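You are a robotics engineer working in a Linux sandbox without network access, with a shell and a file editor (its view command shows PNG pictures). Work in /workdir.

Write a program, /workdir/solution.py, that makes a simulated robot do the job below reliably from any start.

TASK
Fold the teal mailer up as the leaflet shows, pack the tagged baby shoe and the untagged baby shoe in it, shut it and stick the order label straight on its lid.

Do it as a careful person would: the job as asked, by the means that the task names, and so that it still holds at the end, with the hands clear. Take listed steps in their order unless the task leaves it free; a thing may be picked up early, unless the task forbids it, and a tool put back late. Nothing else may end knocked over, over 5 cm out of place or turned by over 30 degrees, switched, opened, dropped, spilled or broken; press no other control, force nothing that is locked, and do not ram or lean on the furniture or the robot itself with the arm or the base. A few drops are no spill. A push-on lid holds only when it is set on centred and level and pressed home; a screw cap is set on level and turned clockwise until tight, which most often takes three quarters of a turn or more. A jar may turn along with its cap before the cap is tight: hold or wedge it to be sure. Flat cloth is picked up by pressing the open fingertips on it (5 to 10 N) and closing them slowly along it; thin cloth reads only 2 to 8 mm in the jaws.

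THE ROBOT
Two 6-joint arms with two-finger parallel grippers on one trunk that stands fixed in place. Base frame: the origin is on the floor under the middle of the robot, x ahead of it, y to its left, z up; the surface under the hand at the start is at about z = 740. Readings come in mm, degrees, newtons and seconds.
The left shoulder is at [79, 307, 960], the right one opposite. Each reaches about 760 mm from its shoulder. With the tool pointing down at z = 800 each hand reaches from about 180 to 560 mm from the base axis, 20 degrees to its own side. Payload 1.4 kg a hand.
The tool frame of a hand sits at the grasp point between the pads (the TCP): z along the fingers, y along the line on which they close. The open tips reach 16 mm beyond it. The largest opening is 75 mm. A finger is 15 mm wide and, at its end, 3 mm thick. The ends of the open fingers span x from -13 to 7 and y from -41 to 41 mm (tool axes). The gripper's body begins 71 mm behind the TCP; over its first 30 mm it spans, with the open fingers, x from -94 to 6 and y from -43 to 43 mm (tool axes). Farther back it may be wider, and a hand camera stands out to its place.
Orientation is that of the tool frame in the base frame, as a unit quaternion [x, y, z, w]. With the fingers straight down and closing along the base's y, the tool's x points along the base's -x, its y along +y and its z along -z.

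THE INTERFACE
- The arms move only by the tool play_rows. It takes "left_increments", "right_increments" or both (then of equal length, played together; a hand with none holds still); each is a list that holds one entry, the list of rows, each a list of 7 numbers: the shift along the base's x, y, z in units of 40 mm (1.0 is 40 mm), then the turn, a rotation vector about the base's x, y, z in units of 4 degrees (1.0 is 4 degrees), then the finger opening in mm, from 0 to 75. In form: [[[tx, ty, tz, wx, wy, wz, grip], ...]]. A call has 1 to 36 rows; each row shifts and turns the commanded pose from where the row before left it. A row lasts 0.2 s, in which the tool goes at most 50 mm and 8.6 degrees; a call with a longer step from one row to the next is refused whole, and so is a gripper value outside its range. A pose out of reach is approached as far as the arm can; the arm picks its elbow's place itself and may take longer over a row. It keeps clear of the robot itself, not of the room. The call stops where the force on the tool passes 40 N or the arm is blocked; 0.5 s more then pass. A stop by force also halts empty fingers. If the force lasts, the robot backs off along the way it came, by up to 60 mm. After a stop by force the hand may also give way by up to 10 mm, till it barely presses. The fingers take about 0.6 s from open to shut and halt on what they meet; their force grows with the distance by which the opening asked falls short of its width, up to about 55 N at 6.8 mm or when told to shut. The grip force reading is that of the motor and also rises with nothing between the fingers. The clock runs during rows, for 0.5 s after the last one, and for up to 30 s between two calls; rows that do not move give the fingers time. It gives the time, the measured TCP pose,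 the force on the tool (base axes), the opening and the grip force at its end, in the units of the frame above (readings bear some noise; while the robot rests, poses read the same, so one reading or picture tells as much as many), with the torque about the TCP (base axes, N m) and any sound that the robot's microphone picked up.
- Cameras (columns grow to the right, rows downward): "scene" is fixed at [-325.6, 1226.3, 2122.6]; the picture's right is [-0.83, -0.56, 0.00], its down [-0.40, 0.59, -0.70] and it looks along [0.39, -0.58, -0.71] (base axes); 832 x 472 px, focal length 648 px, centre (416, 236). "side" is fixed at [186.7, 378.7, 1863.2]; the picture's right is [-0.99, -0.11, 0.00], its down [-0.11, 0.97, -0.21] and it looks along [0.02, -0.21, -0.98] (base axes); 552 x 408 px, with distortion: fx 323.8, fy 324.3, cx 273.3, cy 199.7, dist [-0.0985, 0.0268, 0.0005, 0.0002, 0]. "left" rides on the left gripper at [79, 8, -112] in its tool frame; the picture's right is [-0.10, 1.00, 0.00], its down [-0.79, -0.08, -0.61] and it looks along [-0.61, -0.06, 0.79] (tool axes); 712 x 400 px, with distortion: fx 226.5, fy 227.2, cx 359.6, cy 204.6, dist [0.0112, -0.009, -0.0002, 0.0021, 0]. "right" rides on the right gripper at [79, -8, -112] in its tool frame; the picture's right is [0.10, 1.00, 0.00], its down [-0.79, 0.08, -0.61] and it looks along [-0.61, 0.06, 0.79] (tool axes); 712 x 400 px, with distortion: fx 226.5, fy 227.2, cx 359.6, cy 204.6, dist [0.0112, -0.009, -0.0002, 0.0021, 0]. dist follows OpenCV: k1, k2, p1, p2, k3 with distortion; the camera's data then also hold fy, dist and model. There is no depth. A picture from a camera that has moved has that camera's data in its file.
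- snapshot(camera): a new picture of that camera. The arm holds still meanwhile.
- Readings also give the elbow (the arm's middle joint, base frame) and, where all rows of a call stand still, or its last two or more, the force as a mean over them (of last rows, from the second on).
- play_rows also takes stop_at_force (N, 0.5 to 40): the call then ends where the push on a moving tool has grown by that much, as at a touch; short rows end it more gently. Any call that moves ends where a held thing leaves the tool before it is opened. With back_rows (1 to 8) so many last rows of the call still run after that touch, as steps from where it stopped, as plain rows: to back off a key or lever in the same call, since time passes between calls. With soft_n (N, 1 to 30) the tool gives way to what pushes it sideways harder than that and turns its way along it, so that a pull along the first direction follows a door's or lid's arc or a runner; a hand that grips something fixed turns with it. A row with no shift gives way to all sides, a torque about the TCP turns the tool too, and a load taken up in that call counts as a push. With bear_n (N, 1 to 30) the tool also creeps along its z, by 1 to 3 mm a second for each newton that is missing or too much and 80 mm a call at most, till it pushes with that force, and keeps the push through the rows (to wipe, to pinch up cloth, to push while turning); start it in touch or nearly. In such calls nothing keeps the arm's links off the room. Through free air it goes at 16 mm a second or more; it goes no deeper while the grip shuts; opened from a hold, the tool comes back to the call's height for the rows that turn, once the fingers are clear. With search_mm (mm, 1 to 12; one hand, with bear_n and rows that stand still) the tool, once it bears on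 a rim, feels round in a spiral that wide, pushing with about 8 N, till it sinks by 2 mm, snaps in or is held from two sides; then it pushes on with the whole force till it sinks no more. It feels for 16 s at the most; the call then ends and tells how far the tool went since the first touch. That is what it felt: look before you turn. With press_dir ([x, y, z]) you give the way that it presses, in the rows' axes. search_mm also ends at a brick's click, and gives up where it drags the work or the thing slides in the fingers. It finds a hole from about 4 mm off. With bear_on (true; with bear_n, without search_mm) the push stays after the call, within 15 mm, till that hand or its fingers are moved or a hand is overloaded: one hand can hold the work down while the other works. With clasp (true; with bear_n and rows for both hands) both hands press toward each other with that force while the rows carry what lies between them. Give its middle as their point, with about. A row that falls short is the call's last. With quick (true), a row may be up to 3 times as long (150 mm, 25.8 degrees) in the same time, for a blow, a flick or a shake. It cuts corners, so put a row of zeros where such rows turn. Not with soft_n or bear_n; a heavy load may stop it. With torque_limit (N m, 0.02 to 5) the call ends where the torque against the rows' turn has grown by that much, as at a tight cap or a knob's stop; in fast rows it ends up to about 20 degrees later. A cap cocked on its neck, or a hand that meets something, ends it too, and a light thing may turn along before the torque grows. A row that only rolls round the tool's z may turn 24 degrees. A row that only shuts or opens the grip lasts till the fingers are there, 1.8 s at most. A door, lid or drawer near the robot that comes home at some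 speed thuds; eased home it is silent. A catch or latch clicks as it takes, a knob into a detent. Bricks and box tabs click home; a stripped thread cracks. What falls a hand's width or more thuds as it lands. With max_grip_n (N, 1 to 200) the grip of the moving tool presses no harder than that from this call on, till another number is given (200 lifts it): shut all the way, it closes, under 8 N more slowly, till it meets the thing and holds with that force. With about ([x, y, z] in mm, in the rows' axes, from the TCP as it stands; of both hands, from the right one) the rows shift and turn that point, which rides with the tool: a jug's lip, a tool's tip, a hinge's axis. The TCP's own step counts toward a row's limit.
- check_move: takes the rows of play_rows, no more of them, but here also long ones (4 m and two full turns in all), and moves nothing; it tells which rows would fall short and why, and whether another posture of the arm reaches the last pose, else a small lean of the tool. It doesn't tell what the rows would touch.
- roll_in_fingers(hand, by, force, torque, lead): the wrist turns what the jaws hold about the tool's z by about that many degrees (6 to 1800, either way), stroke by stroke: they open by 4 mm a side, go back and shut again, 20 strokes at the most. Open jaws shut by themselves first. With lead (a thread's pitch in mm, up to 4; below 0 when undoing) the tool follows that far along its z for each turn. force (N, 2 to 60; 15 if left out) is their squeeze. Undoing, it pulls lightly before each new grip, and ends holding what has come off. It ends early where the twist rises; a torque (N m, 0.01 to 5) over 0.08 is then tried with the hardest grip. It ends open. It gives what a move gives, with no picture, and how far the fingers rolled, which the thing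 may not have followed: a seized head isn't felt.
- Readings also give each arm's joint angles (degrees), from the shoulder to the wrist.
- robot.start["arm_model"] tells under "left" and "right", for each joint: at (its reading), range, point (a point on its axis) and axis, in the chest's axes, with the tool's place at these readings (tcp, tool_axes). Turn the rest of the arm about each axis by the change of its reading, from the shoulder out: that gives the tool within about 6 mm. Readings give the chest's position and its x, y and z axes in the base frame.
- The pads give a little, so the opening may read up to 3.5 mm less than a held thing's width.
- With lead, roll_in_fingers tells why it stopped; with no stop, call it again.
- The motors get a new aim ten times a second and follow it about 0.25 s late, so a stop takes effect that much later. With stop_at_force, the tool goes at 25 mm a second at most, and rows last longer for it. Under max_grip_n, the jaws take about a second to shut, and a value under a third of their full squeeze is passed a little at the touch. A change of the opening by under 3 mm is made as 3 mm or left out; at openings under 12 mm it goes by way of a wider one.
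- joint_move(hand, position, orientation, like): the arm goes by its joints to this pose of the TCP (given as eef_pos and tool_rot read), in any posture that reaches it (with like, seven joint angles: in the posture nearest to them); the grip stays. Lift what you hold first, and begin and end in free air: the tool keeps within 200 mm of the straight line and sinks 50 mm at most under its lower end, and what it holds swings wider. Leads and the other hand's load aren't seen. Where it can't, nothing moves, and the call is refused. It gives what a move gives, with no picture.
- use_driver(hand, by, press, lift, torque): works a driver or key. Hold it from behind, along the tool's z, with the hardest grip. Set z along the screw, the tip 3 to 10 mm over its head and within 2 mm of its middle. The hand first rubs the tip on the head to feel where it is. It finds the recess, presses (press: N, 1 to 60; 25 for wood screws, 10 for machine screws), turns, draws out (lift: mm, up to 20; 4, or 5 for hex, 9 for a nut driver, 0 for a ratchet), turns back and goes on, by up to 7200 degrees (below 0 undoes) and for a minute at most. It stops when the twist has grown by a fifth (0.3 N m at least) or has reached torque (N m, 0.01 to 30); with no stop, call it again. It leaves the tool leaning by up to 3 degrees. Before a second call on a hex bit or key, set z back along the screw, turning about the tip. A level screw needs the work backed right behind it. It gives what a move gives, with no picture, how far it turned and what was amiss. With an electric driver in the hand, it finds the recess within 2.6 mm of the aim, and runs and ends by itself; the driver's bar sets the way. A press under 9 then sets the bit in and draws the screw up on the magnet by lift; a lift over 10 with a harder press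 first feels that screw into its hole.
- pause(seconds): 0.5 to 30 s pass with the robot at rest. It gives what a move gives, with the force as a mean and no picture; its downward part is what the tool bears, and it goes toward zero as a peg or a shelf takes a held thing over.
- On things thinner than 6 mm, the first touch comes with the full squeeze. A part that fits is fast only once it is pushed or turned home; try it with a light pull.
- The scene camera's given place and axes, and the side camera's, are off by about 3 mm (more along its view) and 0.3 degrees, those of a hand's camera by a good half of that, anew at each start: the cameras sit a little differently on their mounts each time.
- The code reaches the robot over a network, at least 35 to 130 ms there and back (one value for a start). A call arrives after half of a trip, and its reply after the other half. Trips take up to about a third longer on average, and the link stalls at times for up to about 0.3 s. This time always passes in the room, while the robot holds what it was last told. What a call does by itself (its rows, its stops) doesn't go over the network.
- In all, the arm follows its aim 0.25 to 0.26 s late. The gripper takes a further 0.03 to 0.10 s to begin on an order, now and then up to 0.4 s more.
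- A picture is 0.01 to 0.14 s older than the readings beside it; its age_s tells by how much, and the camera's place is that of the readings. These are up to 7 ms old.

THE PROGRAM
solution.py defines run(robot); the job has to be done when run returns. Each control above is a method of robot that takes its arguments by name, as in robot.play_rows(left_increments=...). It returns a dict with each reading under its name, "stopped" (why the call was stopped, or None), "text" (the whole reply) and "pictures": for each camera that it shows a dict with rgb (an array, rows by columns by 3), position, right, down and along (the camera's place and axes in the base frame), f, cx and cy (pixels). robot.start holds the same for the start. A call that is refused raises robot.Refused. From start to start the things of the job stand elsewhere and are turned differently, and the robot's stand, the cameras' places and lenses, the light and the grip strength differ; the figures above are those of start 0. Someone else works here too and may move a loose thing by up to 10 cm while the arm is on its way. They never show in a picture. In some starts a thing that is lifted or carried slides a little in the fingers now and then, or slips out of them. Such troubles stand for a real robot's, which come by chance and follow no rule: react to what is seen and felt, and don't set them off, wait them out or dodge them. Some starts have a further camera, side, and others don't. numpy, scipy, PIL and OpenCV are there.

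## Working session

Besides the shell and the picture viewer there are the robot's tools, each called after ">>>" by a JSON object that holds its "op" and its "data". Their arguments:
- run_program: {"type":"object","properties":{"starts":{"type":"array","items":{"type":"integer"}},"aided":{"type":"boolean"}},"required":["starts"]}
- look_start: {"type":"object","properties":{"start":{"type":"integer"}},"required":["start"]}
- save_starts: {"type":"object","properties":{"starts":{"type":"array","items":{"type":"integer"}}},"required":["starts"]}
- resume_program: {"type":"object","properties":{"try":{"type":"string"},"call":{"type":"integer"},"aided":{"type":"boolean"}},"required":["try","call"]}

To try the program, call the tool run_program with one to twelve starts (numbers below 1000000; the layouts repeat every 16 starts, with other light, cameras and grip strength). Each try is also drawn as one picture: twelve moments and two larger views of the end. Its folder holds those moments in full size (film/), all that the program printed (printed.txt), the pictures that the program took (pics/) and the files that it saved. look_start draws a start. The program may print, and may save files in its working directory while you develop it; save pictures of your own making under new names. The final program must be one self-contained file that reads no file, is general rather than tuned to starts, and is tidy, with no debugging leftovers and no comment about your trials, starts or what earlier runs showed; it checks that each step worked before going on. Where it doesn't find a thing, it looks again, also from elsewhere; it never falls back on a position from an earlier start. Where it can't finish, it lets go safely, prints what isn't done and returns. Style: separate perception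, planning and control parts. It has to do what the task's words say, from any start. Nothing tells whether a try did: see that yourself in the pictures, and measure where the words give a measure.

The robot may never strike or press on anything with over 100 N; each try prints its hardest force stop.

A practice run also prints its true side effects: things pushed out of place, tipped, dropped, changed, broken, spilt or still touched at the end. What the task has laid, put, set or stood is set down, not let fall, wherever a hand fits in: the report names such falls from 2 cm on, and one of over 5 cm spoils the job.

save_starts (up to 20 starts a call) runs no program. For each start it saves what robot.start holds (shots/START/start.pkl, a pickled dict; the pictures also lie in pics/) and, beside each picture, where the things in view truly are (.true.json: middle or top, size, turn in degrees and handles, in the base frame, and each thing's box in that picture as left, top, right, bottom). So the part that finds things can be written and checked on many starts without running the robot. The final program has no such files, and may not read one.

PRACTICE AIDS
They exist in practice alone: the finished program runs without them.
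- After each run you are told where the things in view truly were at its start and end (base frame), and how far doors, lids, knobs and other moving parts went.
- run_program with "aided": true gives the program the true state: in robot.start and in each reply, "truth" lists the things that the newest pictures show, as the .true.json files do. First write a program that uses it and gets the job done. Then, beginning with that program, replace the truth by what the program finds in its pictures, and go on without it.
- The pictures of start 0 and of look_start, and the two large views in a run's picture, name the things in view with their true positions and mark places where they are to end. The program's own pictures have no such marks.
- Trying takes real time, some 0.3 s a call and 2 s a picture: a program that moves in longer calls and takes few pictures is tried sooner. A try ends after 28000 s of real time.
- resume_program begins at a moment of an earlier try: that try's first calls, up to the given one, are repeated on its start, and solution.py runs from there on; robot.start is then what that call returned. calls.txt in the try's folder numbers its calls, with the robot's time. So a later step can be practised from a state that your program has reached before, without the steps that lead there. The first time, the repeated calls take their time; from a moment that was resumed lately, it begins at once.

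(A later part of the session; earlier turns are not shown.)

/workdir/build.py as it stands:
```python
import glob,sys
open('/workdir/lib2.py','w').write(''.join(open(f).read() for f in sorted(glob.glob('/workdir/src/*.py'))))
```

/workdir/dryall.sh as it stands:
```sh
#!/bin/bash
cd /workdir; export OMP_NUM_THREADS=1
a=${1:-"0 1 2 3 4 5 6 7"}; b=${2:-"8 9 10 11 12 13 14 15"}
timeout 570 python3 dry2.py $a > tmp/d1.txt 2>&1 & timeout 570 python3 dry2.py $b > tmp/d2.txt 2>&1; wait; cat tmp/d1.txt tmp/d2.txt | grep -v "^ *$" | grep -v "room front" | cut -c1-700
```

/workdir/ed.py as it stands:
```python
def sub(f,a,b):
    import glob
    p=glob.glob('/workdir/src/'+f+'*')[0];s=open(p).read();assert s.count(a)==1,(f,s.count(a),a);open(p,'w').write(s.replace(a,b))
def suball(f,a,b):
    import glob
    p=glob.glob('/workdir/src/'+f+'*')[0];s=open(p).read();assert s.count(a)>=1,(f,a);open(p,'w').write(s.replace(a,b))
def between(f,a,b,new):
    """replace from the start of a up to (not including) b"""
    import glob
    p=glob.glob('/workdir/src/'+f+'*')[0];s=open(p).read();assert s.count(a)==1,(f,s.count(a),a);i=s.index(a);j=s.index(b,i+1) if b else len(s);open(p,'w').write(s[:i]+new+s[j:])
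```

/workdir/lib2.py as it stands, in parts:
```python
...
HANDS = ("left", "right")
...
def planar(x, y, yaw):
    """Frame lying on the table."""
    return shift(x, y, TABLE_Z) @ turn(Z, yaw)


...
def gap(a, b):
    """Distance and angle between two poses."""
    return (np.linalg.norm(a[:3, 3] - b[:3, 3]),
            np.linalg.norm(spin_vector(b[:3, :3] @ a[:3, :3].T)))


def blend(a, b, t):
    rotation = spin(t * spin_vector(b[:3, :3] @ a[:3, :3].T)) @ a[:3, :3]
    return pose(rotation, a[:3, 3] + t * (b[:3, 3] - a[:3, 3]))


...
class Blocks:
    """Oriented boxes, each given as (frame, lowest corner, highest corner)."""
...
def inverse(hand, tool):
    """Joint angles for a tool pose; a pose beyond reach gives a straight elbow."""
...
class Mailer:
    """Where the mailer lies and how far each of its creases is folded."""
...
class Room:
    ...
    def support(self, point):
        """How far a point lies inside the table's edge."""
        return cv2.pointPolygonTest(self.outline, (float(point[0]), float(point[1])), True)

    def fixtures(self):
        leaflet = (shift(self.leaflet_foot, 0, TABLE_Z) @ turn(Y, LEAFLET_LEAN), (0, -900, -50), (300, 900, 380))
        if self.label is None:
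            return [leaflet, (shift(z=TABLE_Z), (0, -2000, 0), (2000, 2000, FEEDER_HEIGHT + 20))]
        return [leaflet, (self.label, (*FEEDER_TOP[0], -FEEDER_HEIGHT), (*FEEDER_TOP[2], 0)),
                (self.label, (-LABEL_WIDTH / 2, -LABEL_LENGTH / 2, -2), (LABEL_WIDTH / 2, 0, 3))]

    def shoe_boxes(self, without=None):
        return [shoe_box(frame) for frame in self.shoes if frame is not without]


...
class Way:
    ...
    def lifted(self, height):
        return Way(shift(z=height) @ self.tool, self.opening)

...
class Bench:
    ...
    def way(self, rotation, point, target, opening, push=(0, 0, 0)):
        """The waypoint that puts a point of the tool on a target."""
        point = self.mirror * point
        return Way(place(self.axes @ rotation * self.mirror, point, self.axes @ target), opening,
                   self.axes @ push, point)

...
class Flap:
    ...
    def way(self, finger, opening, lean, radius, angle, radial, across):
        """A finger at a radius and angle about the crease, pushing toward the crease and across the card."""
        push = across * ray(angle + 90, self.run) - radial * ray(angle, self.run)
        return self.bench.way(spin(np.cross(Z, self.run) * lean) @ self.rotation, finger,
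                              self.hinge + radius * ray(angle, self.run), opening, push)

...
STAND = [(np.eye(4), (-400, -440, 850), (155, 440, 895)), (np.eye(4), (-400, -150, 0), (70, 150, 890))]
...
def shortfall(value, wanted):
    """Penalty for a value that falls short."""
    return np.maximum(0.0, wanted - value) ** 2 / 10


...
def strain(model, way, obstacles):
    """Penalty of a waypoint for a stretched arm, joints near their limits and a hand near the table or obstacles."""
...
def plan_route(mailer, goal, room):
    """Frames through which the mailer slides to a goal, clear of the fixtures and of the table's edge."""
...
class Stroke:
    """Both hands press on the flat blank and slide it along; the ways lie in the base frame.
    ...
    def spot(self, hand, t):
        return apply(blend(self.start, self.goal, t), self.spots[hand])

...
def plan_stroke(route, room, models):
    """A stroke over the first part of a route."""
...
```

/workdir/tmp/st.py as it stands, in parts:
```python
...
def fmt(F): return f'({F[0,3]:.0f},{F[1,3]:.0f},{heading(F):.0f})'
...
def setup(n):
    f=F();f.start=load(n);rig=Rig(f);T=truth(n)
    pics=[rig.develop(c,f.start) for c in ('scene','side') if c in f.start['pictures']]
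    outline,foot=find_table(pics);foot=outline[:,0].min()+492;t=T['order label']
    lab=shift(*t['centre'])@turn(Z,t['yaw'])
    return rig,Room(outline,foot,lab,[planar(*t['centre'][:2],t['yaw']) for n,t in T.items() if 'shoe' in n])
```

```bash
cd /workdir && cat tmp/st.py; cat > tmp/t.py <<'EOF'
import sys;sys.path[:0]=['/workdir','/workdir/tmp']
from st import *
rig,room=setup(5)[:2]
m=Mailer(planar(458,158,-136))
route=plan_route(m,planar(360,155,-180),room);print([fmt(f) for f in route])
s=plan_stroke(route,room,rig.models);print(s.spots,fmt(s.goal))
for h in HANDS:
    for t in (0,.6,1.2): print(h,s.spot(h,t),inverse(h,s.way(h,t).tool))
EOF
python3 tmp/t.py
```

```text
import sys,pickle
sys.path.insert(0,'/workdir')
from lib2 import *
from util import load,truth
np.set_printoptions(suppress=True,precision=1,linewidth=200)
def fmt(F): return f'({F[0,3]:.0f},{F[1,3]:.0f},{heading(F):.0f})'
class F: pass
def setup(n):
    f=F();f.start=load(n);rig=Rig(f);T=truth(n)
    pics=[rig.develop(c,f.start) for c in ('scene','side') if c in f.start['pictures']]
    outline,foot=find_table(pics);foot=outline[:,0].min()+492;t=T['order label']
    lab=shift(*t['centre'])@turn(Z,t['yaw'])
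    return rig,Room(outline,foot,lab,[planar(*t['centre'][:2],t['yaw']) for n,t in T.items() if 'shoe' in n])
['(458,158,-136)', '(360,155,-180)']
{'left': array([-112. ,  -90. ,    1.7]), 'right': array([-102. ,  195. ,    1.7])} (360,155,-180)
left [476.  300.5 741.7] [ -4.2  36.3 113.5   6.9  75.7 -21.2]
left [478.7 275.9 741.7] [ -0.5  36.4 113.3   6.1  77.2 -17.7]
left [464.9 226.2 741.7] [  7.2  34.6 116.9   2.9  80.4 -10.6]
right [666.8  88.6 741.7] [29.1 89.5 13.8 38.5 79.2 12.9]
right [555.4   1.2 741.7] [26.6 58.1 77.6  6.4 77.6 10.9]
right [411.4 -53.9 741.7] [ 29.1  34.3 126.9 -19.5  79.2  12.9]
```

```bash
cd /workdir && python3 - <<'EOF'
from ed import *
between('d_routes','def plan_stroke','def plan_carry','''def plan_stroke(route, room, models):
    """A stroke over the first part of a route; a shorter one where the hands would be cramped."""
    obstacles, times = Blocks(room.fixtures() + room.shoe_boxes() + STAND), (0, 0.6, 1.2)

    def alone(goal, hand, spot):
        stroke = Stroke(route[0], goal, {hand: spot})
        return sum(strain(models[hand], stroke.way(hand, t).lifted(height), obstacles)
                   + shortfall(room.support(stroke.spot(hand, t)), 35) / 2 for t in times for height in (0, 75)), spot

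    def together(goal, choice):
        costs, spots = zip(*choice)
        stroke = Stroke(route[0], goal, dict(zip(HANDS, spots)))
        apart = np.array([stroke.spot("left", t) - stroke.spot("right", t) for t in times])
        return sum(costs) + shortfall(apart[:, 1].min(), 130) + shortfall(np.linalg.norm(apart[0]), 290) / 100, stroke

    distance, angle = gap(*route[:2])
    options = []
    for halvings in range(3):
        goal = blend(*route[:2], 0.5**halvings / np.ceil(max(distance / 220, angle / 52, 1e-3)))
        for choice in itertools.product(*[[alone(goal, hand, spot) for spot in Stroke.SPOTS] for hand in HANDS]):
            cost, stroke = together(goal, choice)
            options.append((cost + 50 * halvings, stroke))
    return min(options, key=lambda option: option[0])[1]


''')
EOF
python3 build.py; UNTIL="fold the front wall" ./dryall.sh 2>&1 | tail -60
```

```text
LAYOUT 0
   STANCE(380,30,0)=0 shoe-l5(260,500,60) slide(380,30,-0)[(50,268),(115,0)] left None
   sim 151 calls 42 shots 27 cpu 6 []
LAYOUT 1
   STANCE(430,-10,5)=1 slide(402,88,94)[(112,-90),(-177,0)] slide(416,39,50)[(177,0),(-115,0)] slide(430,-10,5)[(102,195),(-115,0)] left None
   sim 155 calls 42 shots 34 cpu 7 []
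LAYOUT 2
   STANCE(380,0,0)=0 shoe-l0(460,420,0) shoe-l0(300,500,60) slide(347,3,-44)[(50,268),(177,0)] slide(380,0,-0)[(50,268),(112,-90)] left None
   sim 176 calls 54 shots 32 cpu 8 []
LAYOUT 3
   STANCE(410,-20,0)=0 shoe-l0(500,380,0) shoe-l8(540,460,0) slide(420,-31,-44)[(-102,195),(177,0)] slide(410,-20,0)[(50,268),(112,-90)] left None
   sim 175 calls 57 shots 32 cpu 8 []
LAYOUT 4
   STANCE(380,15,0)=0 shoe-l0(540,460,0) slide(380,15,-0)[(50,268),(112,-90)] left None
   sim 142 calls 41 shots 27 cpu 6 []
LAYOUT 5
   STANCE(360,155,-180)=0 slide(409,156,-158)[(-115,0),(102,195)] slide(360,155,-180)[(-112,-90),(-102,195)] right None
   sim 134 calls 38 shots 30 cpu 6 []
LAYOUT 6
   STANCE(380,35,-180)=0 shoe-l0(420,300,0) slide(380,35,-180)[(-112,-90),(-102,195)] right None
   sim 143 calls 41 shots 27 cpu 6 []
LAYOUT 7
   STANCE(380,65,-180)=0 shoe-l0(420,380,0) slide(374,119,-170)[(-115,0),(50,268)] slide(380,65,-180)[(-115,0),(50,268)] right None
   sim 158 calls 46 shots 31 cpu 7 []
LAYOUT 8
   STANCE(420,0,3)=0 shoe-l16(540,460,0) shoe-l0(420,460,60) slide(451,16,-28)[(-102,195),(112,-90)] slide(420,0,3)[(50,268),(112,-90)] left None
   sim 182 calls 55 shots 32 cpu 7 []
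LAYOUT 9
   STANCE(385,0,0)=0 slide(301,100,-74)[(-112,90),(102,195)] slide(343,50,-37)[(-102,195),(115,0)] slide(385,0,0)[(50,268),(115,0)] left None
   sim 158 calls 42 shots 34 cpu 8 []
LAYOUT 10
   STANCE(370,55,0)=0 shoe-l0(380,500,0) shoe-l0(260,580,0) slide(317,117,-44)[(-50,268),(112,90)] slide(370,55,-0)[(50,268),(115,0)] left None
   sim 178 calls 54 shots 32 cpu 9 []
LAYOUT 11
   STANCE(410,-10,0)=0 shoe-l2(540,420,0) shoe-l0(380,420,0) slide(416,-7,-28)[(-50,268),(112,-90)] slide(410,-10,-0)[(50,268),(112,-90)] left None
   sim 170 calls 54 shots 32 cpu 7 []
LAYOUT 12
   STANCE(360,200,-180)=7 shoe-l16(380,580,60) slide(407,264,-150)[(-177,0),(112,90)] slide(360,200,-180)[(-177,0),(-50,268)] right None
   sim 164 calls 46 shots 31 cpu 7 []
LAYOUT 13
   STANCE(365,70,0)=1 shoe-l2(420,620,0) shoe-l0(420,500,0) slide(310,276,-177)[(-112,-90),(-112,90)] slide(317,250,-155)[(-177,0),(-50,268)] slide(333,190,-103)[(-115,0),(102,195)] slide(349,130,-52)[(-102,195),(112,90)] slide(365,70,0)[(50,268),(115,0)] left None
   sim 224 calls 66 shots 44 cpu 14 ['lay the blank ready:8']
   lay the blank ready:slide2312 trunkr=6; lay the blank ready:slide2315 trunkr=6
LAYOUT 14
   STANCE(400,15,-180)=0 shoe-l5(580,300,60) slide(334,32,-106)[(-112,90),(50,268)] slide(351,28,-143)[(-115,0),(102,195)] slide(400,15,-180)[(-115,0),(50,268)] right None
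   sim 172 calls 49 shots 35 cpu 9 ['lay the blank ready:5']
LAYOUT 15
   STANCE(405,45,-180)=0 slide(392,-0,-140)[(-115,0),(102,195)] slide(405,45,-180)[(-177,0),(-50,268)] right None
   sim 146 calls 39 shots 30 cpu 6 []
```

>>> {"op": "run_program", "data": {"starts": [3,4,5,2,6,7,10,11], "aided": true}}

```text
start 3: the program ran to its end; ended at 763 s after 370 calls; force stops 0; side effects: none; picture: runs/080_start3/film.png
truly, at the start (base frame, mm): teal mailer middle [431.0, -43.0, 741.0], turned -87.0 degrees; tagged baby shoe middle [430.0, 258.0, 761.0], turned 87.0 degrees; teal mailer inside top [435.0, -43.0, 742.0], turned -87.0 degrees; untagged baby shoe middle [610.0, 205.0, 761.0], turned -59.0 degrees; order label middle [542.0, -427.0, 815.0], turned -55.0 degrees; teal mailer right front ear middle [347.0, -159.0, 741.0], turned to -0.0 degrees (shut 90.0, open 0.0); teal mailer left front ear middle [335.0, 63.0, 741.0], turned to -0.0 degrees (shut 90.0, open 0.0); teal mailer right wall top middle [439.0, -189.0, 741.0], turned to 0.0 degrees (shut 90.0, open 0.0); teal mailer right outer wall middle [437.0, -158.0, 741.0], turned to 0.0 degrees (shut 90.0, open 0.0); teal mailer right inner wall middle [440.0, -220.0, 741.0], turned to 0.0 degrees (shut 90.0, open 0.0); teal mailer left wall top middle [423.0, 103.0, 741.0], turned to 0.0 degrees (shut 90.0, open 0.0); teal mailer left inner wall middle [421.0, 134.0, 741.0], turned to 0.0 degrees (shut 90.0, open 0.0); teal mailer left outer wall middle [425.0, 72.0, 741.0], turned to 0.0 degrees (shut 90.0, open 0.0); teal mailer front wall middle [340.0, -48.0, 741.0], turned to 0.0 degrees (shut 90.0, open 0.0); teal mailer right back ear middle [526.0, -149.0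, 741.0], turned to 0.0 degrees (shut 90.0, open 0.0); teal mailer left back ear middle [514.0, 73.0, 741.0], turned to 0.0 degrees (shut 90.0, open 0.0)
truly, at the end (base frame, mm): teal mailer middle [393.0, 7.0, 741.0], turned -89.0 degrees; tagged baby shoe middle [409.0, 426.0, 761.0], turned 1.0 degrees; teal mailer inside top [397.0, 7.0, 742.0], turned -89.0 degrees; untagged baby shoe middle [536.0, 427.0, 761.0], turned 60.0 degrees; order label middle [542.0, -427.0, 815.0], turned -55.0 degrees; teal mailer left inner wall middle [390.0, 167.0, 791.0], turned to 7.5 degrees (shut 90.0, open 0.0); teal mailer right inner wall middle [397.0, -155.0, 787.0], turned to 8.8 degrees (shut 90.0, open 0.0); teal mailer left wall top middle [390.0, 148.0, 767.0], turned to 19.2 degrees (shut 90.0, open 0.0); teal mailer right wall top middle [396.0, -134.0, 763.0], turned to 20.1 degrees (shut 90.0, open 0.0); label feeder middle [575.0, -404.0, 777.0], turned -55.0 degrees; teal mailer left front ear middle [347.0, 97.0, 775.0], turned to 74.2 degrees (shut 90.0, open 0.0); teal mailer right front ear middle [351.0, -84.0, 775.0], turned to 74.3 degrees (shut 90.0, open 0.0); teal mailer left outer wall middle [391.0, 120.0, 753.0], turned to 24.6 degrees (shut 90.0, open 0.0); teal mailer right outer wall middle [396.0, -106.0, 751.0], turned to 21.0 degrees (shut 90.0, open 0.0); teal mailer left back ear middle [446.0, 100.0, 778.0], turned to 74.0 degrees (shut 90.0, open 0.0); teal mailer right back ear middle [450.0, -83.0, 778.0], turned to 72.9 degrees (shut 90.0, open 0.0)
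truly, parts that move: teal mailer right front ear turns from 90 (shut) to 0 (open) degrees: -0 at the start, -2.1 to 112.5 on the way, 74.3 at the end; teal mailer left front ear turns from 90 (shut) to 0 (open) degrees: -0 at the start, -2.1 to 112.4 on the way, 74.2 at the end; teal mailer right wall top turns from 90 (shut) to 0 (open) degrees: 0 at the start, -0.5 to 44.4 on the way, 20.1 at the end; teal mailer right outer wall turns from 90 (shut) to 0 (open) degrees: 0 at the start, -5.7 to 38.2 on the way, 21 at the end; teal mailer right inner wall turns from 90 (shut) to 0 (open) degrees: 0 at the start, 0 to 24 on the way, 8.8 at the end; teal mailer left wall top turns from 90 (shut) to 0 (open) degrees: 0 at the start, -0.5 to 44.1 on the way, 19.2 at the end; teal mailer left inner wall turns from 90 (shut) to 0 (open) degrees: 0 at the start, 0 to 22.8 on the way, 7.5 at the end; teal mailer left outer wall turns from 90 (shut) to 0 (open) degrees: 0 at the start, -6.3 to 40.3 on the way, 24.6 at the end
Trouble trying to lay the blank ready: the shoe has slipped out.
Trouble trying to lock the right side: the tabs did not click into their slots.
Trouble trying to lock the right side: the mailer was not where it had been.

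start 4: the program ran to its end; ended at 356 s after 181 calls; force stops 2, the hardest at 40 N; side effects: none; picture: runs/080_start4/film.png
truly, at the start (base frame, mm): teal mailer middle [338.0, -56.0, 741.0], turned 8.0 degrees; tagged baby shoe middle [474.0, 389.0, 761.0], turned 174.0 degrees; teal mailer inside top [338.0, -53.0, 742.0], turned 8.0 degrees; untagged baby shoe middle [341.0, 383.0, 761.0], turned -139.0 degrees; order label middle [294.0, -413.0, 815.0], turned -64.0 degrees; teal mailer front wall middle [351.0, -146.0, 741.0], turned to 0.0 degrees (shut 90.0, open 0.0); teal mailer left outer wall middle [224.0, -73.0, 741.0], turned to -0.0 degrees (shut 90.0, open 0.0); teal mailer left front ear middle [241.0, -161.0, 741.0], turned to -0.0 degrees (shut 90.0, open 0.0); teal mailer back wall middle [325.0, 34.0, 741.0], turned to -0.0 degrees (shut 90.0, open 0.0); teal mailer lid middle [313.0, 123.0, 741.0], turned to 0.0 degrees (shut 90.0, open 0.0); teal mailer left wall top middle [193.0, -77.0, 741.0], turned to 0.0 degrees (shut 90.0, open 0.0); teal mailer tuck flap middle [301.0, 208.0, 741.0], turned to -0.0 degrees (shut 90.0, open 0.0); teal mailer right outer wall middle [452.0, -40.0, 741.0], turned to 0.0 degrees (shut 90.0, open 0.0); teal mailer right front ear middle [461.0, -130.0, 741.0], turned to -0.0 degrees (shut 90.0, open 0.0); teal mailer left back ear middle [216.0, 17.0, 741.0], turned to 0.0 degrees (shut 90.0, open 0.0); teal mailer left lid wing middle [214.0, 111.0, 741.0], turned to 0.0 degrees (shut 90.0, open 0.0)
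truly, at the end (base frame, mm): teal mailer middle [390.0, -7.0, 741.0], turned 0.0 degrees; tagged baby shoe middle [474.0, 389.0, 761.0], turned 174.0 degrees; teal mailer inside top [390.0, -3.0, 742.0], turned 0.0 degrees; untagged baby shoe middle [341.0, 383.0, 761.0], turned -139.0 degrees; order label middle [294.0, -413.0, 815.0], turned -64.0 degrees; label feeder middle [330.0, -395.0, 777.0], turned -64.0 degrees; teal mailer tuck flap middle [391.0, 235.0, 767.0], turned to 87.9 degrees (shut 90.0, open 0.0); teal mailer left lid wing middle [313.0, 176.0, 763.0], turned to 88.2 degrees (shut 90.0, open 0.0); teal mailer lid middle [391.0, 174.0, 741.0], turned to -0.3 degrees (shut 90.0, open 0.0); teal mailer right lid wing middle [469.0, 176.0, 763.0], turned to 90.1 degrees (shut 90.0, open 0.0); teal mailer left front ear middle [279.0, -78.0, 767.0], turned to -0.3 degrees (shut 90.0, open 0.0); teal mailer left back ear middle [280.0, 83.0, 741.0], turned to 0.4 degrees (shut 90.0, open 0.0); teal mailer front wall middle [390.0, -79.0, 768.0], turned to 71.3 degrees (shut 90.0, open 0.0); teal mailer back wall middle [391.0, 84.0, 741.0], turned to 0.2 degrees (shut 90.0, open 0.0); teal mailer right front ear middle [501.0, -79.0, 767.0], turned to -0.3 degrees (shut 90.0, open 0.0); teal mailer right back ear middle [502.0, 82.0, 741.0], turned to 0.2 degrees (shut 90.0, open 0.0)
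truly, parts that move: teal mailer front wall turns from 90 (shut) to 0 (open) degrees: 0 at the start, 0 to 71.8 on the way, 71.3 at the end; teal mailer left outer wall turns from 90 (shut) to 0 (open) degrees: -0 at the start, -0 to 0.2 on the way, 0.2 at the end; teal mailer left front ear turns from 90 (shut) to 0 (open) degrees: -0 at the start, -0.3 to 0.1 on the way, -0.3 at the end; teal mailer back wall turns from 90 (shut) to 0 (open) degrees: -0 at the start, -0.1 to 0.4 on the way, 0.2 at the end; teal mailer lid turns from 90 (shut) to 0 (open) degrees: 0 at the start, -0.5 to 0.1 on the way, -0.3 at the end; teal mailer left wall top turns from 90 (shut) to 0 (open) degrees: 0 at the start, 0 to 0 on the way, -0 at the end; teal mailer tuck flap turns from 90 (shut) to 0 (open) degrees: -0 at the start, -0 to 88 on the way, 87.9 at the end; teal mailer right outer wall turns from 90 (shut) to 0 (open) degrees: 0 at the start, 0 to 0.2 on the way, 0.2 at the end
Trouble trying to fold the back wall: a move was cut short (stopped in row 1 (right hand): the force on the tool passed its limit at 40 N (the readings are from after the stop); the commanded pose is now the measured one).
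Trouble trying to fold the back wall: a move was cut short (stopped in row 1 (right hand): the force on the tool passed its limit at 40 N (the readings are from after the stop); the commanded pose is now the measured one).

start 5: the program ran to its end; ended at 630 s after 309 calls; force stops 0; side effects: none; picture: runs/080_start5/film.png
truly, at the start (base frame, mm): teal mailer middle [458.0, 158.0, 741.0], turned -136.0 degrees; tagged baby shoe middle [605.0, 390.0, 761.0], turned 159.0 degrees; teal mailer inside top [461.0, 155.0, 742.0], turned -136.0 degrees; untagged baby shoe middle [406.0, 426.0, 761.0], turned 43.0 degrees; order label middle [556.0, -224.0, 815.0], turned -81.0 degrees; teal mailer right inner wall middle [332.0, 34.0, 741.0], turned to 0.0 degrees (shut 90.0, open 0.0); teal mailer right wall top middle [354.0, 56.0, 741.0], turned to 0.0 degrees (shut 90.0, open 0.0); teal mailer right outer wall middle [376.0, 77.0, 741.0], turned to 0.0 degrees (shut 90.0, open 0.0); teal mailer right back ear middle [441.0, 16.0, 741.0], turned to 0.0 degrees (shut 90.0, open 0.0); teal mailer right front ear middle [316.0, 144.0, 741.0], turned to -0.0 degrees (shut 90.0, open 0.0); teal mailer front wall middle [395.0, 223.0, 741.0], turned to 0.0 degrees (shut 90.0, open 0.0); teal mailer right lid wing middle [515.0, -43.0, 741.0], turned to 0.0 degrees (shut 90.0, open 0.0); teal mailer left front ear middle [475.0, 299.0, 741.0], turned to -0.0 degrees (shut 90.0, open 0.0); teal mailer back wall middle [522.0, 93.0, 741.0], turned to -0.0 degrees (shut 90.0, open 0.0); teal mailer left outer wall middle [541.0, 238.0, 741.0], turned to 0.0 degrees (shut 90.0, open 0.0); teal mailer lid middle [585.0, 28.0, 741.0], turned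 to 0.0 degrees (shut 90.0, open 0.0)
truly, at the end (base frame, mm): teal mailer middle [422.0, 10.0, 741.0], turned -85.0 degrees; tagged baby shoe middle [605.0, 390.0, 761.0], turned 159.0 degrees; teal mailer inside top [426.0, 11.0, 742.0], turned -85.0 degrees; untagged baby shoe middle [406.0, 426.0, 761.0], turned 43.0 degrees; order label middle [556.0, -224.0, 815.0], turned -81.0 degrees; teal mailer left inner wall middle [408.0, 162.0, 799.0], turned to 8.4 degrees (shut 90.0, open 0.0); teal mailer right inner wall middle [436.0, -140.0, 802.0], turned to 5.7 degrees (shut 90.0, open 0.0); teal mailer left wall top middle [410.0, 147.0, 772.0], turned to 22.7 degrees (shut 90.0, open 0.0); teal mailer right wall top middle [435.0, -125.0, 775.0], turned to 20.7 degrees (shut 90.0, open 0.0); teal mailer left front ear middle [352.0, 95.0, 779.0], turned to 73.6 degrees (shut 90.0, open 0.0); teal mailer left outer wall middle [412.0, 121.0, 756.0], turned to 29.9 degrees (shut 90.0, open 0.0); teal mailer right front ear middle [369.0, -86.0, 779.0], turned to 73.7 degrees (shut 90.0, open 0.0); teal mailer right outer wall middle [433.0, -99.0, 757.0], turned to 33.7 degrees (shut 90.0, open 0.0); teal mailer left back ear middle [472.0, 106.0, 779.0], turned to 73.8 degrees (shut 90.0, open 0.0); label feeder middle [596.0, -218.0, 777.0], turned -81.0 degrees; teal mailer right back ear middle [489.0, -75.0, 779.0], turned to 73.4 degrees (shut 90.0, open 0.0)
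truly, parts that move: teal mailer right inner wall turns from 90 (shut) to 0 (open) degrees: 0 at the start, 0 to 19 on the way, 5.7 at the end; teal mailer right wall top turns from 90 (shut) to 0 (open) degrees: 0 at the start, -0.5 to 46.6 on the way, 20.7 at the end; teal mailer right outer wall turns from 90 (shut) to 0 (open) degrees: 0 at the start, -4.3 to 40 on the way, 33.7 at the end; teal mailer right back ear turns from 90 (shut) to 0 (open) degrees: 0 at the start, -0.6 to 111.4 on the way, 73.4 at the end; teal mailer right front ear turns from 90 (shut) to 0 (open) degrees: -0 at the start, -3.5 to 112.3 on the way, 73.7 at the end; teal mailer front wall turns from 90 (shut) to 0 (open) degrees: 0 at the start, 0 to 79.9 on the way, 45.5 at the end; teal mailer right lid wing turns from 90 (shut) to 0 (open) degrees: 0 at the start, -0.3 to 90.1 on the way, 87 at the end; teal mailer left front ear turns from 90 (shut) to 0 (open) degrees: -0 at the start, -3.5 to 112.1 on the way, 73.6 at the end
Trouble trying to lock the right side: the front wall is not between the fingers.
Trouble trying to lock the right side: the mailer was not where it had been.

start 2: the program ran to its end; ended at 441 s after 215 calls; force stops 2, the hardest at 40 N; side effects: none; picture: runs/080_start2/film.png
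truly, at the start (base frame, mm): teal mailer middle [313.0, 7.0, 741.0], turned -89.0 degrees; tagged baby shoe middle [459.0, 234.0, 761.0], turned 157.0 degrees; teal mailer inside top [317.0, 7.0, 742.0], turned -89.0 degrees; untagged baby shoe middle [320.0, 363.0, 761.0], turned -68.0 degrees; order label middle [468.0, -314.0, 815.0], turned -97.0 degrees; teal mailer left inner wall middle [310.0, 184.0, 741.0], turned to 0.0 degrees (shut 90.0, open 0.0); teal mailer front wall middle [223.0, 5.0, 741.0], turned to 0.0 degrees (shut 90.0, open 0.0); teal mailer right front ear middle [226.0, -106.0, 741.0], turned to -0.0 degrees (shut 90.0, open 0.0); teal mailer right outer wall middle [316.0, -108.0, 741.0], turned to 0.0 degrees (shut 90.0, open 0.0); teal mailer left wall top middle [310.0, 153.0, 741.0], turned to 0.0 degrees (shut 90.0, open 0.0); teal mailer right wall top middle [316.0, -140.0, 741.0], turned to 0.0 degrees (shut 90.0, open 0.0); teal mailer left outer wall middle [311.0, 122.0, 741.0], turned to 0.0 degrees (shut 90.0, open 0.0); teal mailer right inner wall middle [317.0, -171.0, 741.0], turned to 0.0 degrees (shut 90.0, open 0.0); teal mailer back wall middle [404.0, 8.0, 741.0], turned to -0.0 degrees (shut 90.0, open 0.0); teal mailer right back ear middle [405.0, -103.0, 741.0], turned to 0.0 degrees (shut 90.0, open 0.0); teal mailer left back ear middle [401.0, 119.0, 741.0], turned to 0.0 degrees (shut 90.0, open 0.0)
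truly, at the end (base frame, mm): teal mailer middle [383.0, -2.0, 741.0], turned -4.0 degrees; tagged baby shoe middle [502.0, 417.0, 761.0], turned 179.0 degrees; teal mailer inside top [384.0, 2.0, 742.0], turned -4.0 degrees; untagged baby shoe middle [337.0, 458.0, 761.0], turned 179.0 degrees; order label middle [468.0, -314.0, 815.0], turned -97.0 degrees; teal mailer tuck flap middle [402.0, 239.0, 767.0], turned to 88.6 degrees (shut 90.0, open 0.0); teal mailer left lid wing middle [319.0, 186.0, 763.0], turned to 88.0 degrees (shut 90.0, open 0.0); label feeder middle [508.0, -318.0, 777.0], turned -97.0 degrees; teal mailer lid middle [397.0, 178.0, 741.0], turned to -0.0 degrees (shut 90.0, open 0.0); teal mailer right lid wing middle [475.0, 175.0, 763.0], turned to 89.7 degrees (shut 90.0, open 0.0); teal mailer left back ear middle [280.0, 95.0, 741.0], turned to 0.3 degrees (shut 90.0, open 0.0); teal mailer left front ear middle [268.0, -66.0, 767.0], turned to -5.0 degrees (shut 90.0, open 0.0); teal mailer front wall middle [378.0, -73.0, 768.0], turned to 73.0 degrees (shut 90.0, open 0.0); teal mailer back wall middle [390.0, 88.0, 741.0], turned to -0.0 degrees (shut 90.0, open 0.0); teal mailer right front ear middle [489.0, -83.0, 767.0], turned to -5.0 degrees (shut 90.0, open 0.0); teal mailer right back ear middle [501.0, 79.0, 741.0], turned to 0.3 degrees (shut 90.0, open 0.0)
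truly, parts that move: teal mailer left inner wall turns from 90 (shut) to 0 (open) degrees: 0 at the start, 0 to 0 on the way, -0 at the end; teal mailer front wall turns from 90 (shut) to 0 (open) degrees: 0 at the start, 0 to 73.6 on the way, 73 at the end; teal mailer right front ear turns from 90 (shut) to 0 (open) degrees: -0 at the start, -5.1 to 0.1 on the way, -5 at the end; teal mailer right outer wall turns from 90 (shut) to 0 (open) degrees: 0 at the start, 0 to 0.3 on the way, 0.3 at the end; teal mailer left wall top turns from 90 (shut) to 0 (open) degrees: 0 at the start, 0 to 0 on the way, -0 at the end; teal mailer right wall top turns from 90 (shut) to 0 (open) degrees: 0 at the start, 0 to 0 on the way, -0 at the end; teal mailer left outer wall turns from 90 (shut) to 0 (open) degrees: 0 at the start, 0 to 0.2 on the way, 0.1 at the end; teal mailer right inner wall turns from 90 (shut) to 0 (open) degrees: 0 at the start, 0 to 0 on the way, 0 at the end
Trouble trying to fold the back wall: a move was cut short (stopped in row 1 (right hand): the force on the tool passed its limit at 40 N (the readings are from after the stop); the commanded pose is now the measured one).
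Trouble trying to fold the back wall: a move was cut short (stopped in row 1 (right hand): the force on the tool passed its limit at 40 N (the readings are from after the stop); the commanded pose is now the measured one).

start 6: the program ran to its end; ended at 667 s after 327 calls; force stops 0; side effects: none; picture: runs/080_start6/film.png
truly, at the start (base frame, mm): teal mailer middle [483.0, 19.0, 741.0], turned 179.0 degrees; tagged baby shoe middle [423.0, 213.0, 761.0], turned -116.0 degrees; teal mailer inside top [483.0, 15.0, 742.0], turned 179.0 degrees; untagged baby shoe middle [612.0, 318.0, 761.0], turned -127.0 degrees; order label middle [549.0, -369.0, 815.0], turned -115.0 degrees; teal mailer right lid wing middle [382.0, -163.0, 741.0], turned to 0.0 degrees (shut 90.0, open 0.0); teal mailer right back ear middle [371.0, -69.0, 741.0], turned to 0.0 degrees (shut 90.0, open 0.0); teal mailer right inner wall middle [306.0, 21.0, 741.0], turned to 0.0 degrees (shut 90.0, open 0.0); teal mailer right wall top middle [337.0, 21.0, 741.0], turned to 0.0 degrees (shut 90.0, open 0.0); teal mailer right outer wall middle [368.0, 20.0, 741.0], turned to -0.0 degrees (shut 90.0, open 0.0); teal mailer lid middle [481.0, -161.0, 741.0], turned to 0.0 degrees (shut 90.0, open 0.0); teal mailer back wall middle [482.0, -72.0, 741.0], turned to -0.0 degrees (shut 90.0, open 0.0); teal mailer tuck flap middle [481.0, -248.0, 741.0], turned to -0.0 degrees (shut 90.0, open 0.0); teal mailer right front ear middle [373.0, 110.0, 741.0], turned to -0.0 degrees (shut 90.0, open 0.0); teal mailer left lid wing middle [581.0, -165.0, 741.0], turned to 0.0 degrees (shut 90.0, open 0.0); teal mailer left back ear middle [593.0, -71.0, 741.0],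 turned to 0.0 degrees (shut 90.0, open 0.0)
truly, at the end (base frame, mm): teal mailer middle [362.0, 5.0, 741.0], turned -92.0 degrees; tagged baby shoe middle [414.0, 300.0, 761.0], turned 177.0 degrees; teal mailer inside top [366.0, 4.0, 742.0], turned -92.0 degrees; untagged baby shoe middle [612.0, 318.0, 761.0], turned -127.0 degrees; order label middle [549.0, -369.0, 815.0], turned -115.0 degrees; teal mailer left inner wall middle [367.0, 164.0, 791.0], turned to 6.3 degrees (shut 90.0, open 0.0); teal mailer right inner wall middle [357.0, -160.0, 782.0], turned to 6.1 degrees (shut 90.0, open 0.0); teal mailer left wall top middle [367.0, 144.0, 768.0], turned to 19.1 degrees (shut 90.0, open 0.0); teal mailer right wall top middle [358.0, -138.0, 760.0], turned to 21.8 degrees (shut 90.0, open 0.0); teal mailer left front ear middle [321.0, 97.0, 775.0], turned to 74.2 degrees (shut 90.0, open 0.0); teal mailer left outer wall middle [366.0, 117.0, 754.0], turned to 25.4 degrees (shut 90.0, open 0.0); teal mailer right front ear middle [315.0, -85.0, 775.0], turned to 74.2 degrees (shut 90.0, open 0.0); teal mailer right outer wall middle [359.0, -109.0, 750.0], turned to 17.8 degrees (shut 90.0, open 0.0); label feeder middle [585.0, -386.0, 777.0], turned -115.0 degrees; teal mailer left back ear middle [420.0, 94.0, 778.0], turned to 73.9 degrees (shut 90.0, open 0.0); teal mailer right back ear middle [415.0, -89.0, 778.0], turned to 73.0 degrees (shut 90.0, open 0.0)
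truly, parts that move: teal mailer right lid wing turns from 90 (shut) to 0 (open) degrees: 0 at the start, -0.7 to 89.8 on the way, 86.3 at the end; teal mailer right back ear turns from 90 (shut) to 0 (open) degrees: 0 at the start, -0.7 to 108.2 on the way, 73 at the end; teal mailer right inner wall turns from 90 (shut) to 0 (open) degrees: 0 at the start, 0 to 19.8 on the way, 6.1 at the end; teal mailer right wall top turns from 90 (shut) to 0 (open) degrees: 0 at the start, -0.5 to 48.1 on the way, 21.8 at the end; teal mailer right outer wall turns from 90 (shut) to 0 (open) degrees: -0 at the start, -4.8 to 39.1 on the way, 17.8 at the end; teal mailer lid turns from 90 (shut) to 0 (open) degrees: 0 at the start, -62.3 to 0.1 on the way, -60.6 at the end; teal mailer back wall turns from 90 (shut) to 0 (open) degrees: -0 at the start, -0.1 to 88.9 on the way, 56.8 at the end; teal mailer tuck flap turns from 90 (shut) to 0 (open) degrees: -0 at the start, -0 to 88.2 on the way, 87.1 at the end
Trouble trying to lock the right side: the tabs did not click into their slots.
Trouble trying to lock the right side: the mailer was not where it had been.

start 7: the program ran to its end; ended at 402 s after 208 calls; force stops 0; side effects: none; picture: runs/080_start7/film.png
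truly, at the start (base frame, mm): teal mailer middle [508.0, 173.0, 741.0], turned -170.0 degrees; tagged baby shoe middle [437.0, 336.0, 761.0], turned 142.0 degrees; teal mailer inside top [509.0, 169.0, 742.0], turned -170.0 degrees; untagged baby shoe middle [400.0, 472.0, 761.0], turned 12.0 degrees; order label middle [469.0, -362.0, 815.0], turned -78.0 degrees; teal mailer right back ear middle [414.0, 66.0, 741.0], turned to 0.0 degrees (shut 90.0, open 0.0); teal mailer right inner wall middle [333.0, 143.0, 741.0], turned to 0.0 degrees (shut 90.0, open 0.0); teal mailer right lid wing middle [442.0, -24.0, 741.0], turned to 0.0 degrees (shut 90.0, open 0.0); teal mailer right wall top middle [364.0, 148.0, 741.0], turned to 0.0 degrees (shut 90.0, open 0.0); teal mailer right outer wall middle [395.0, 153.0, 741.0], turned to 0.0 degrees (shut 90.0, open 0.0); teal mailer lid middle [539.0, -5.0, 741.0], turned to 0.0 degrees (shut 90.0, open 0.0); teal mailer back wall middle [524.0, 84.0, 741.0], turned to -0.0 degrees (shut 90.0, open 0.0); teal mailer right front ear middle [383.0, 242.0, 741.0], turned to -0.0 degrees (shut 90.0, open 0.0); teal mailer tuck flap middle [554.0, -90.0, 741.0], turned to -0.0 degrees (shut 90.0, open 0.0); teal mailer front wall middle [492.0, 263.0, 741.0], turned to 0.0 degrees (shut 90.0, open 0.0); teal mailer left lid wing middle [637.0, 10.0, 741.0], turned to 0.0 degrees (shut 90.0, open 0.0)
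truly, at the end (base frame, mm): teal mailer middle [398.0, 82.0, 741.0], turned 170.0 degrees; tagged baby shoe middle [548.0, 461.0, 761.0], turned -116.0 degrees; teal mailer inside top [397.0, 78.0, 742.0], turned 170.0 degrees; untagged baby shoe middle [400.0, 472.0, 761.0], turned 12.0 degrees; order label middle [469.0, -362.0, 815.0], turned -78.0 degrees; teal mailer right front ear middle [301.0, 174.0, 765.0], turned to -4.3 degrees (shut 90.0, open 0.0); label feeder middle [508.0, -353.0, 777.0], turned -78.0 degrees; teal mailer tuck flap middle [361.0, -135.0, 799.0], turned to 89.2 degrees (shut 90.0, open 0.0); teal mailer front wall middle [410.0, 155.0, 767.0], turned to 65.1 degrees (shut 90.0, open 0.0); teal mailer right wall top middle [253.0, 106.0, 741.0], turned to -0.0 degrees (shut 90.0, open 0.0); teal mailer right inner wall middle [223.0, 111.0, 741.0], turned to 0.0 degrees (shut 90.0, open 0.0); teal mailer right outer wall middle [284.0, 100.0, 741.0], turned to 0.0 degrees (shut 90.0, open 0.0); teal mailer right lid wing middle [294.0, -64.0, 802.0], turned to 88.4 degrees (shut 90.0, open 0.0); teal mailer lid middle [372.0, -72.0, 781.0], turned to -62.4 degrees (shut 90.0, open 0.0); teal mailer left lid wing middle [447.0, -90.0, 802.0], turned to 90.9 degrees (shut 90.0, open 0.0); teal mailer left front ear middle [520.0, 138.0, 765.0], turned to -4.3 degrees (shut 90.0, open 0.0)
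truly, parts that move: teal mailer right back ear turns from 90 (shut) to 0 (open) degrees: 0 at the start, -0.6 to 0.2 on the way, -0.6 at the end; teal mailer right inner wall turns from 90 (shut) to 0 (open) degrees: 0 at the start, 0 to 0 on the way, 0 at the end; teal mailer right lid wing turns from 90 (shut) to 0 (open) degrees: 0 at the start, 0 to 90 on the way, 88.4 at the end; teal mailer right wall top turns from 90 (shut) to 0 (open) degrees: 0 at the start, 0 to 0 on the way, -0 at the end; teal mailer right outer wall turns from 90 (shut) to 0 (open) degrees: 0 at the start, 0 to 0.1 on the way, 0 at the end; teal mailer lid turns from 90 (shut) to 0 (open) degrees: 0 at the start, -63.6 to 0.1 on the way, -62.4 at the end; teal mailer back wall turns from 90 (shut) to 0 (open) degrees: -0 at the start, -0.1 to 81.4 on the way, 55.2 at the end; teal mailer right front ear turns from 90 (shut) to 0 (open) degrees: -0 at the start, -4.4 to 0.1 on the way, -4.3 at the end
Trouble trying to turn the mailer: the front wall is not between the fingers.
Trouble trying to turn the mailer: the mailer was not where it had been.

start 10: the program ran to its end; ended at 719 s after 352 calls; force stops 1, the hardest at 40 N; side effects: none; picture: runs/080_start10/film.png
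truly, at the start (base frame, mm): teal mailer middle [299.0, 138.0, 741.0], turned -88.0 degrees; tagged baby shoe middle [383.0, 406.0, 761.0], turned 150.0 degrees; teal mailer inside top [303.0, 138.0, 742.0], turned -88.0 degrees; untagged baby shoe middle [241.0, 445.0, 761.0], turned -88.0 degrees; order label middle [451.0, -165.0, 815.0], turned -117.0 degrees; teal mailer right outer wall middle [303.0, 23.0, 741.0], turned to 0.0 degrees (shut 90.0, open 0.0); teal mailer right wall top middle [305.0, -8.0, 741.0], turned to 0.0 degrees (shut 90.0, open 0.0); teal mailer right front ear middle [214.0, 24.0, 741.0], turned to -0.0 degrees (shut 90.0, open 0.0); teal mailer right inner wall middle [306.0, -39.0, 741.0], turned to 0.0 degrees (shut 90.0, open 0.0); teal mailer right back ear middle [393.0, 30.0, 741.0], turned to 0.0 degrees (shut 90.0, open 0.0); teal mailer front wall middle [209.0, 134.0, 741.0], turned to 0.0 degrees (shut 90.0, open 0.0); teal mailer left inner wall middle [293.0, 315.0, 741.0], turned to 0.0 degrees (shut 90.0, open 0.0); teal mailer left wall top middle [294.0, 284.0, 741.0], turned to 0.0 degrees (shut 90.0, open 0.0); teal mailer back wall middle [390.0, 141.0, 741.0], turned to -0.0 degrees (shut 90.0, open 0.0); teal mailer left outer wall middle [295.0, 253.0, 741.0], turned to 0.0 degrees (shut 90.0, open 0.0); teal mailer left back ear middle [384.0, 252.0, 741.0], turned to 0.0 degrees (shut 90.0, open 0.0)
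truly, at the end (base frame, mm): teal mailer middle [361.0, 149.0, 741.0], turned -90.0 degrees; tagged baby shoe middle [427.0, 494.0, 761.0], turned -175.0 degrees; teal mailer inside top [365.0, 149.0, 742.0], turned -90.0 degrees; untagged baby shoe middle [268.0, 495.0, 761.0], turned 179.0 degrees; order label middle [451.0, -165.0, 815.0], turned -117.0 degrees; teal mailer left front ear middle [317.0, 241.0, 775.0], turned to 73.5 degrees (shut 90.0, open 0.0); teal mailer left inner wall middle [361.0, 327.0, 741.0], turned to 0.4 degrees (shut 90.0, open 0.0); teal mailer left wall top middle [361.0, 296.0, 741.0], turned to -0.4 degrees (shut 90.0, open 0.0); teal mailer left outer wall middle [361.0, 264.0, 741.0], turned to 0.1 degrees (shut 90.0, open 0.0); teal mailer left back ear middle [419.0, 241.0, 779.0], turned to 72.9 degrees (shut 90.0, open 0.0); teal mailer front wall middle [291.0, 149.0, 768.0], turned to 73.1 degrees (shut 90.0, open 0.0); teal mailer left lid wing middle [524.0, 229.0, 800.0], turned to 85.4 degrees (shut 90.0, open 0.0); label feeder middle [487.0, -184.0, 777.0], turned -117.0 degrees; teal mailer back wall middle [441.0, 150.0, 764.0], turned to 53.1 degrees (shut 90.0, open 0.0); teal mailer lid middle [519.0, 150.0, 779.0], turned to -60.9 degrees (shut 90.0, open 0.0); teal mailer right front ear middle [317.0, 58.0, 775.0], turned to 73.9 degrees (shut 90.0, open 0.0)
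truly, parts that move: teal mailer right outer wall turns from 90 (shut) to 0 (open) degrees: 0 at the start, -4 to 1.7 on the way, 0 at the end; teal mailer right wall top turns from 90 (shut) to 0 (open) degrees: 0 at the start, -0.1 to 1.2 on the way, 0.1 at the end; teal mailer right front ear turns from 90 (shut) to 0 (open) degrees: -0 at the start, -0.9 to 113.1 on the way, 73.9 at the end; teal mailer right inner wall turns from 90 (shut) to 0 (open) degrees: 0 at the start, 0 to 1.8 on the way, 0.3 at the end; teal mailer right back ear turns from 90 (shut) to 0 (open) degrees: 0 at the start, -0.5 to 112.5 on the way, 73.2 at the end; teal mailer front wall turns from 90 (shut) to 0 (open) degrees: 0 at the start, 0 to 80.2 on the way, 73.1 at the end; teal mailer left inner wall turns from 90 (shut) to 0 (open) degrees: 0 at the start, 0 to 2.8 on the way, 0.4 at the end; teal mailer left wall top turns from 90 (shut) to 0 (open) degrees: 0 at the start, -0.5 to 1.9 on the way, -0.4 at the end
Trouble trying to fold the back wall: a move was cut short (stopped in row 1 (right hand): the force on the tool passed its limit at 40 N (the readings are from after the stop); the commanded pose is now the measured one).
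Trouble trying to raise the right outer wall: the edge slips off the finger.
Trouble trying to raise the right outer wall: the edge slips off the finger.

start 11: the program ran to its end; ended at 439 s after 217 calls; force stops 0; side effects: none; picture: runs/080_start11/film.png
truly, at the start (base frame, mm): teal mailer middle [422.0, -5.0, 741.0], turned -56.0 degrees; tagged baby shoe middle [578.0, 219.0, 762.0], turned 176.0 degrees; teal mailer inside top [426.0, -2.0, 742.0], turned -56.0 degrees; untagged baby shoe middle [450.0, 302.0, 761.0], turned -72.0 degrees; order label middle [397.0, -433.0, 815.0], turned -67.0 degrees; teal mailer front wall middle [347.0, -55.0, 741.0], turned to 0.0 degrees (shut 90.0, open 0.0); teal mailer right front ear middle [410.0, -147.0, 741.0], turned to -0.0 degrees (shut 90.0, open 0.0); teal mailer left front ear middle [286.0, 37.0, 741.0], turned to 0.0 degrees (shut 90.0, open 0.0); teal mailer right outer wall middle [487.0, -100.0, 741.0], turned to -0.0 degrees (shut 90.0, open 0.0); teal mailer right wall top middle [504.0, -126.0, 741.0], turned to -0.0 degrees (shut 90.0, open 0.0); teal mailer left outer wall middle [358.0, 91.0, 741.0], turned to 0.0 degrees (shut 90.0, open 0.0); teal mailer right inner wall middle [522.0, -151.0, 741.0], turned to -0.0 degrees (shut 90.0, open 0.0); teal mailer left wall top middle [341.0, 117.0, 741.0], turned to -0.0 degrees (shut 90.0, open 0.0); teal mailer back wall middle [498.0, 46.0, 741.0], turned to -0.0 degrees (shut 90.0, open 0.0); teal mailer right back ear middle [559.0, -46.0, 741.0], turned to -0.0 degrees (shut 90.0, open 0.0); teal mailer left inner wall middle [323.0, 142.0, 741.0], turned to -0.0 degrees (shut 90.0, open 0.0)
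truly, at the end (base frame, mm): teal mailer middle [449.0, -33.0, 741.0], turned 15.0 degrees; tagged baby shoe middle [503.0, 542.0, 761.0], turned -177.0 degrees; teal mailer inside top [448.0, -29.0, 742.0], turned 15.0 degrees; untagged baby shoe middle [455.0, 419.0, 761.0], turned -3.0 degrees; order label middle [397.0, -433.0, 815.0], turned -67.0 degrees; label feeder middle [435.0, -417.0, 777.0], turned -67.0 degrees; teal mailer tuck flap middle [393.0, 180.0, 796.0], turned to 89.1 degrees (shut 90.0, open 0.0); teal mailer left front ear middle [362.0, -136.0, 764.0], turned to -0.5 degrees (shut 90.0, open 0.0); teal mailer left lid wing middle [333.0, 104.0, 800.0], turned to 88.5 degrees (shut 90.0, open 0.0); teal mailer lid middle [410.0, 118.0, 779.0], turned to -62.5 degrees (shut 90.0, open 0.0); teal mailer right lid wing middle [483.0, 143.0, 800.0], turned to 91.0 degrees (shut 90.0, open 0.0); teal mailer left inner wall middle [278.0, -78.0, 741.0], turned to 0.0 degrees (shut 90.0, open 0.0); teal mailer left wall top middle [308.0, -70.0, 741.0], turned to 0.0 degrees (shut 90.0, open 0.0); teal mailer front wall middle [469.0, -108.0, 765.0], turned to 57.1 degrees (shut 90.0, open 0.0); teal mailer left outer wall middle [338.0, -62.0, 741.0], turned to 0.0 degrees (shut 90.0, open 0.0); teal mailer back wall middle [429.0, 43.0, 765.0], turned to 54.2 degrees (shut 90.0, open 0.0)
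truly, parts that move: teal mailer front wall turns from 90 (shut) to 0 (open) degrees: 0 at the start, 0 to 72.7 on the way, 57.1 at the end; teal mailer right front ear turns from 90 (shut) to 0 (open) degrees: -0 at the start, -0.6 to -0 on the way, -0.5 at the end; teal mailer left front ear turns from 90 (shut) to 0 (open) degrees: 0 at the start, -0.6 to 0.2 on the way, -0.5 at the end; teal mailer right outer wall turns from 90 (shut) to 0 (open) degrees: -0 at the start, -0 to 0.2 on the way, 0 at the end; teal mailer right wall top turns from 90 (shut) to 0 (open) degrees: -0 at the start, -0 to -0 on the way, -0 at the end; teal mailer left outer wall turns from 90 (shut) to 0 (open) degrees: 0 at the start, 0 to 0.2 on the way, 0 at the end; teal mailer right inner wall turns from 90 (shut) to 0 (open) degrees: -0 at the start, -0 to -0 on the way, 0 at the end; teal mailer left wall top turns from 90 (shut) to 0 (open) degrees: -0 at the start, -0 to 0.1 on the way, 0 at the end
Trouble trying to turn the mailer: the front wall is not between the fingers.
Trouble trying to turn the mailer: the mailer was not where it had been.
```

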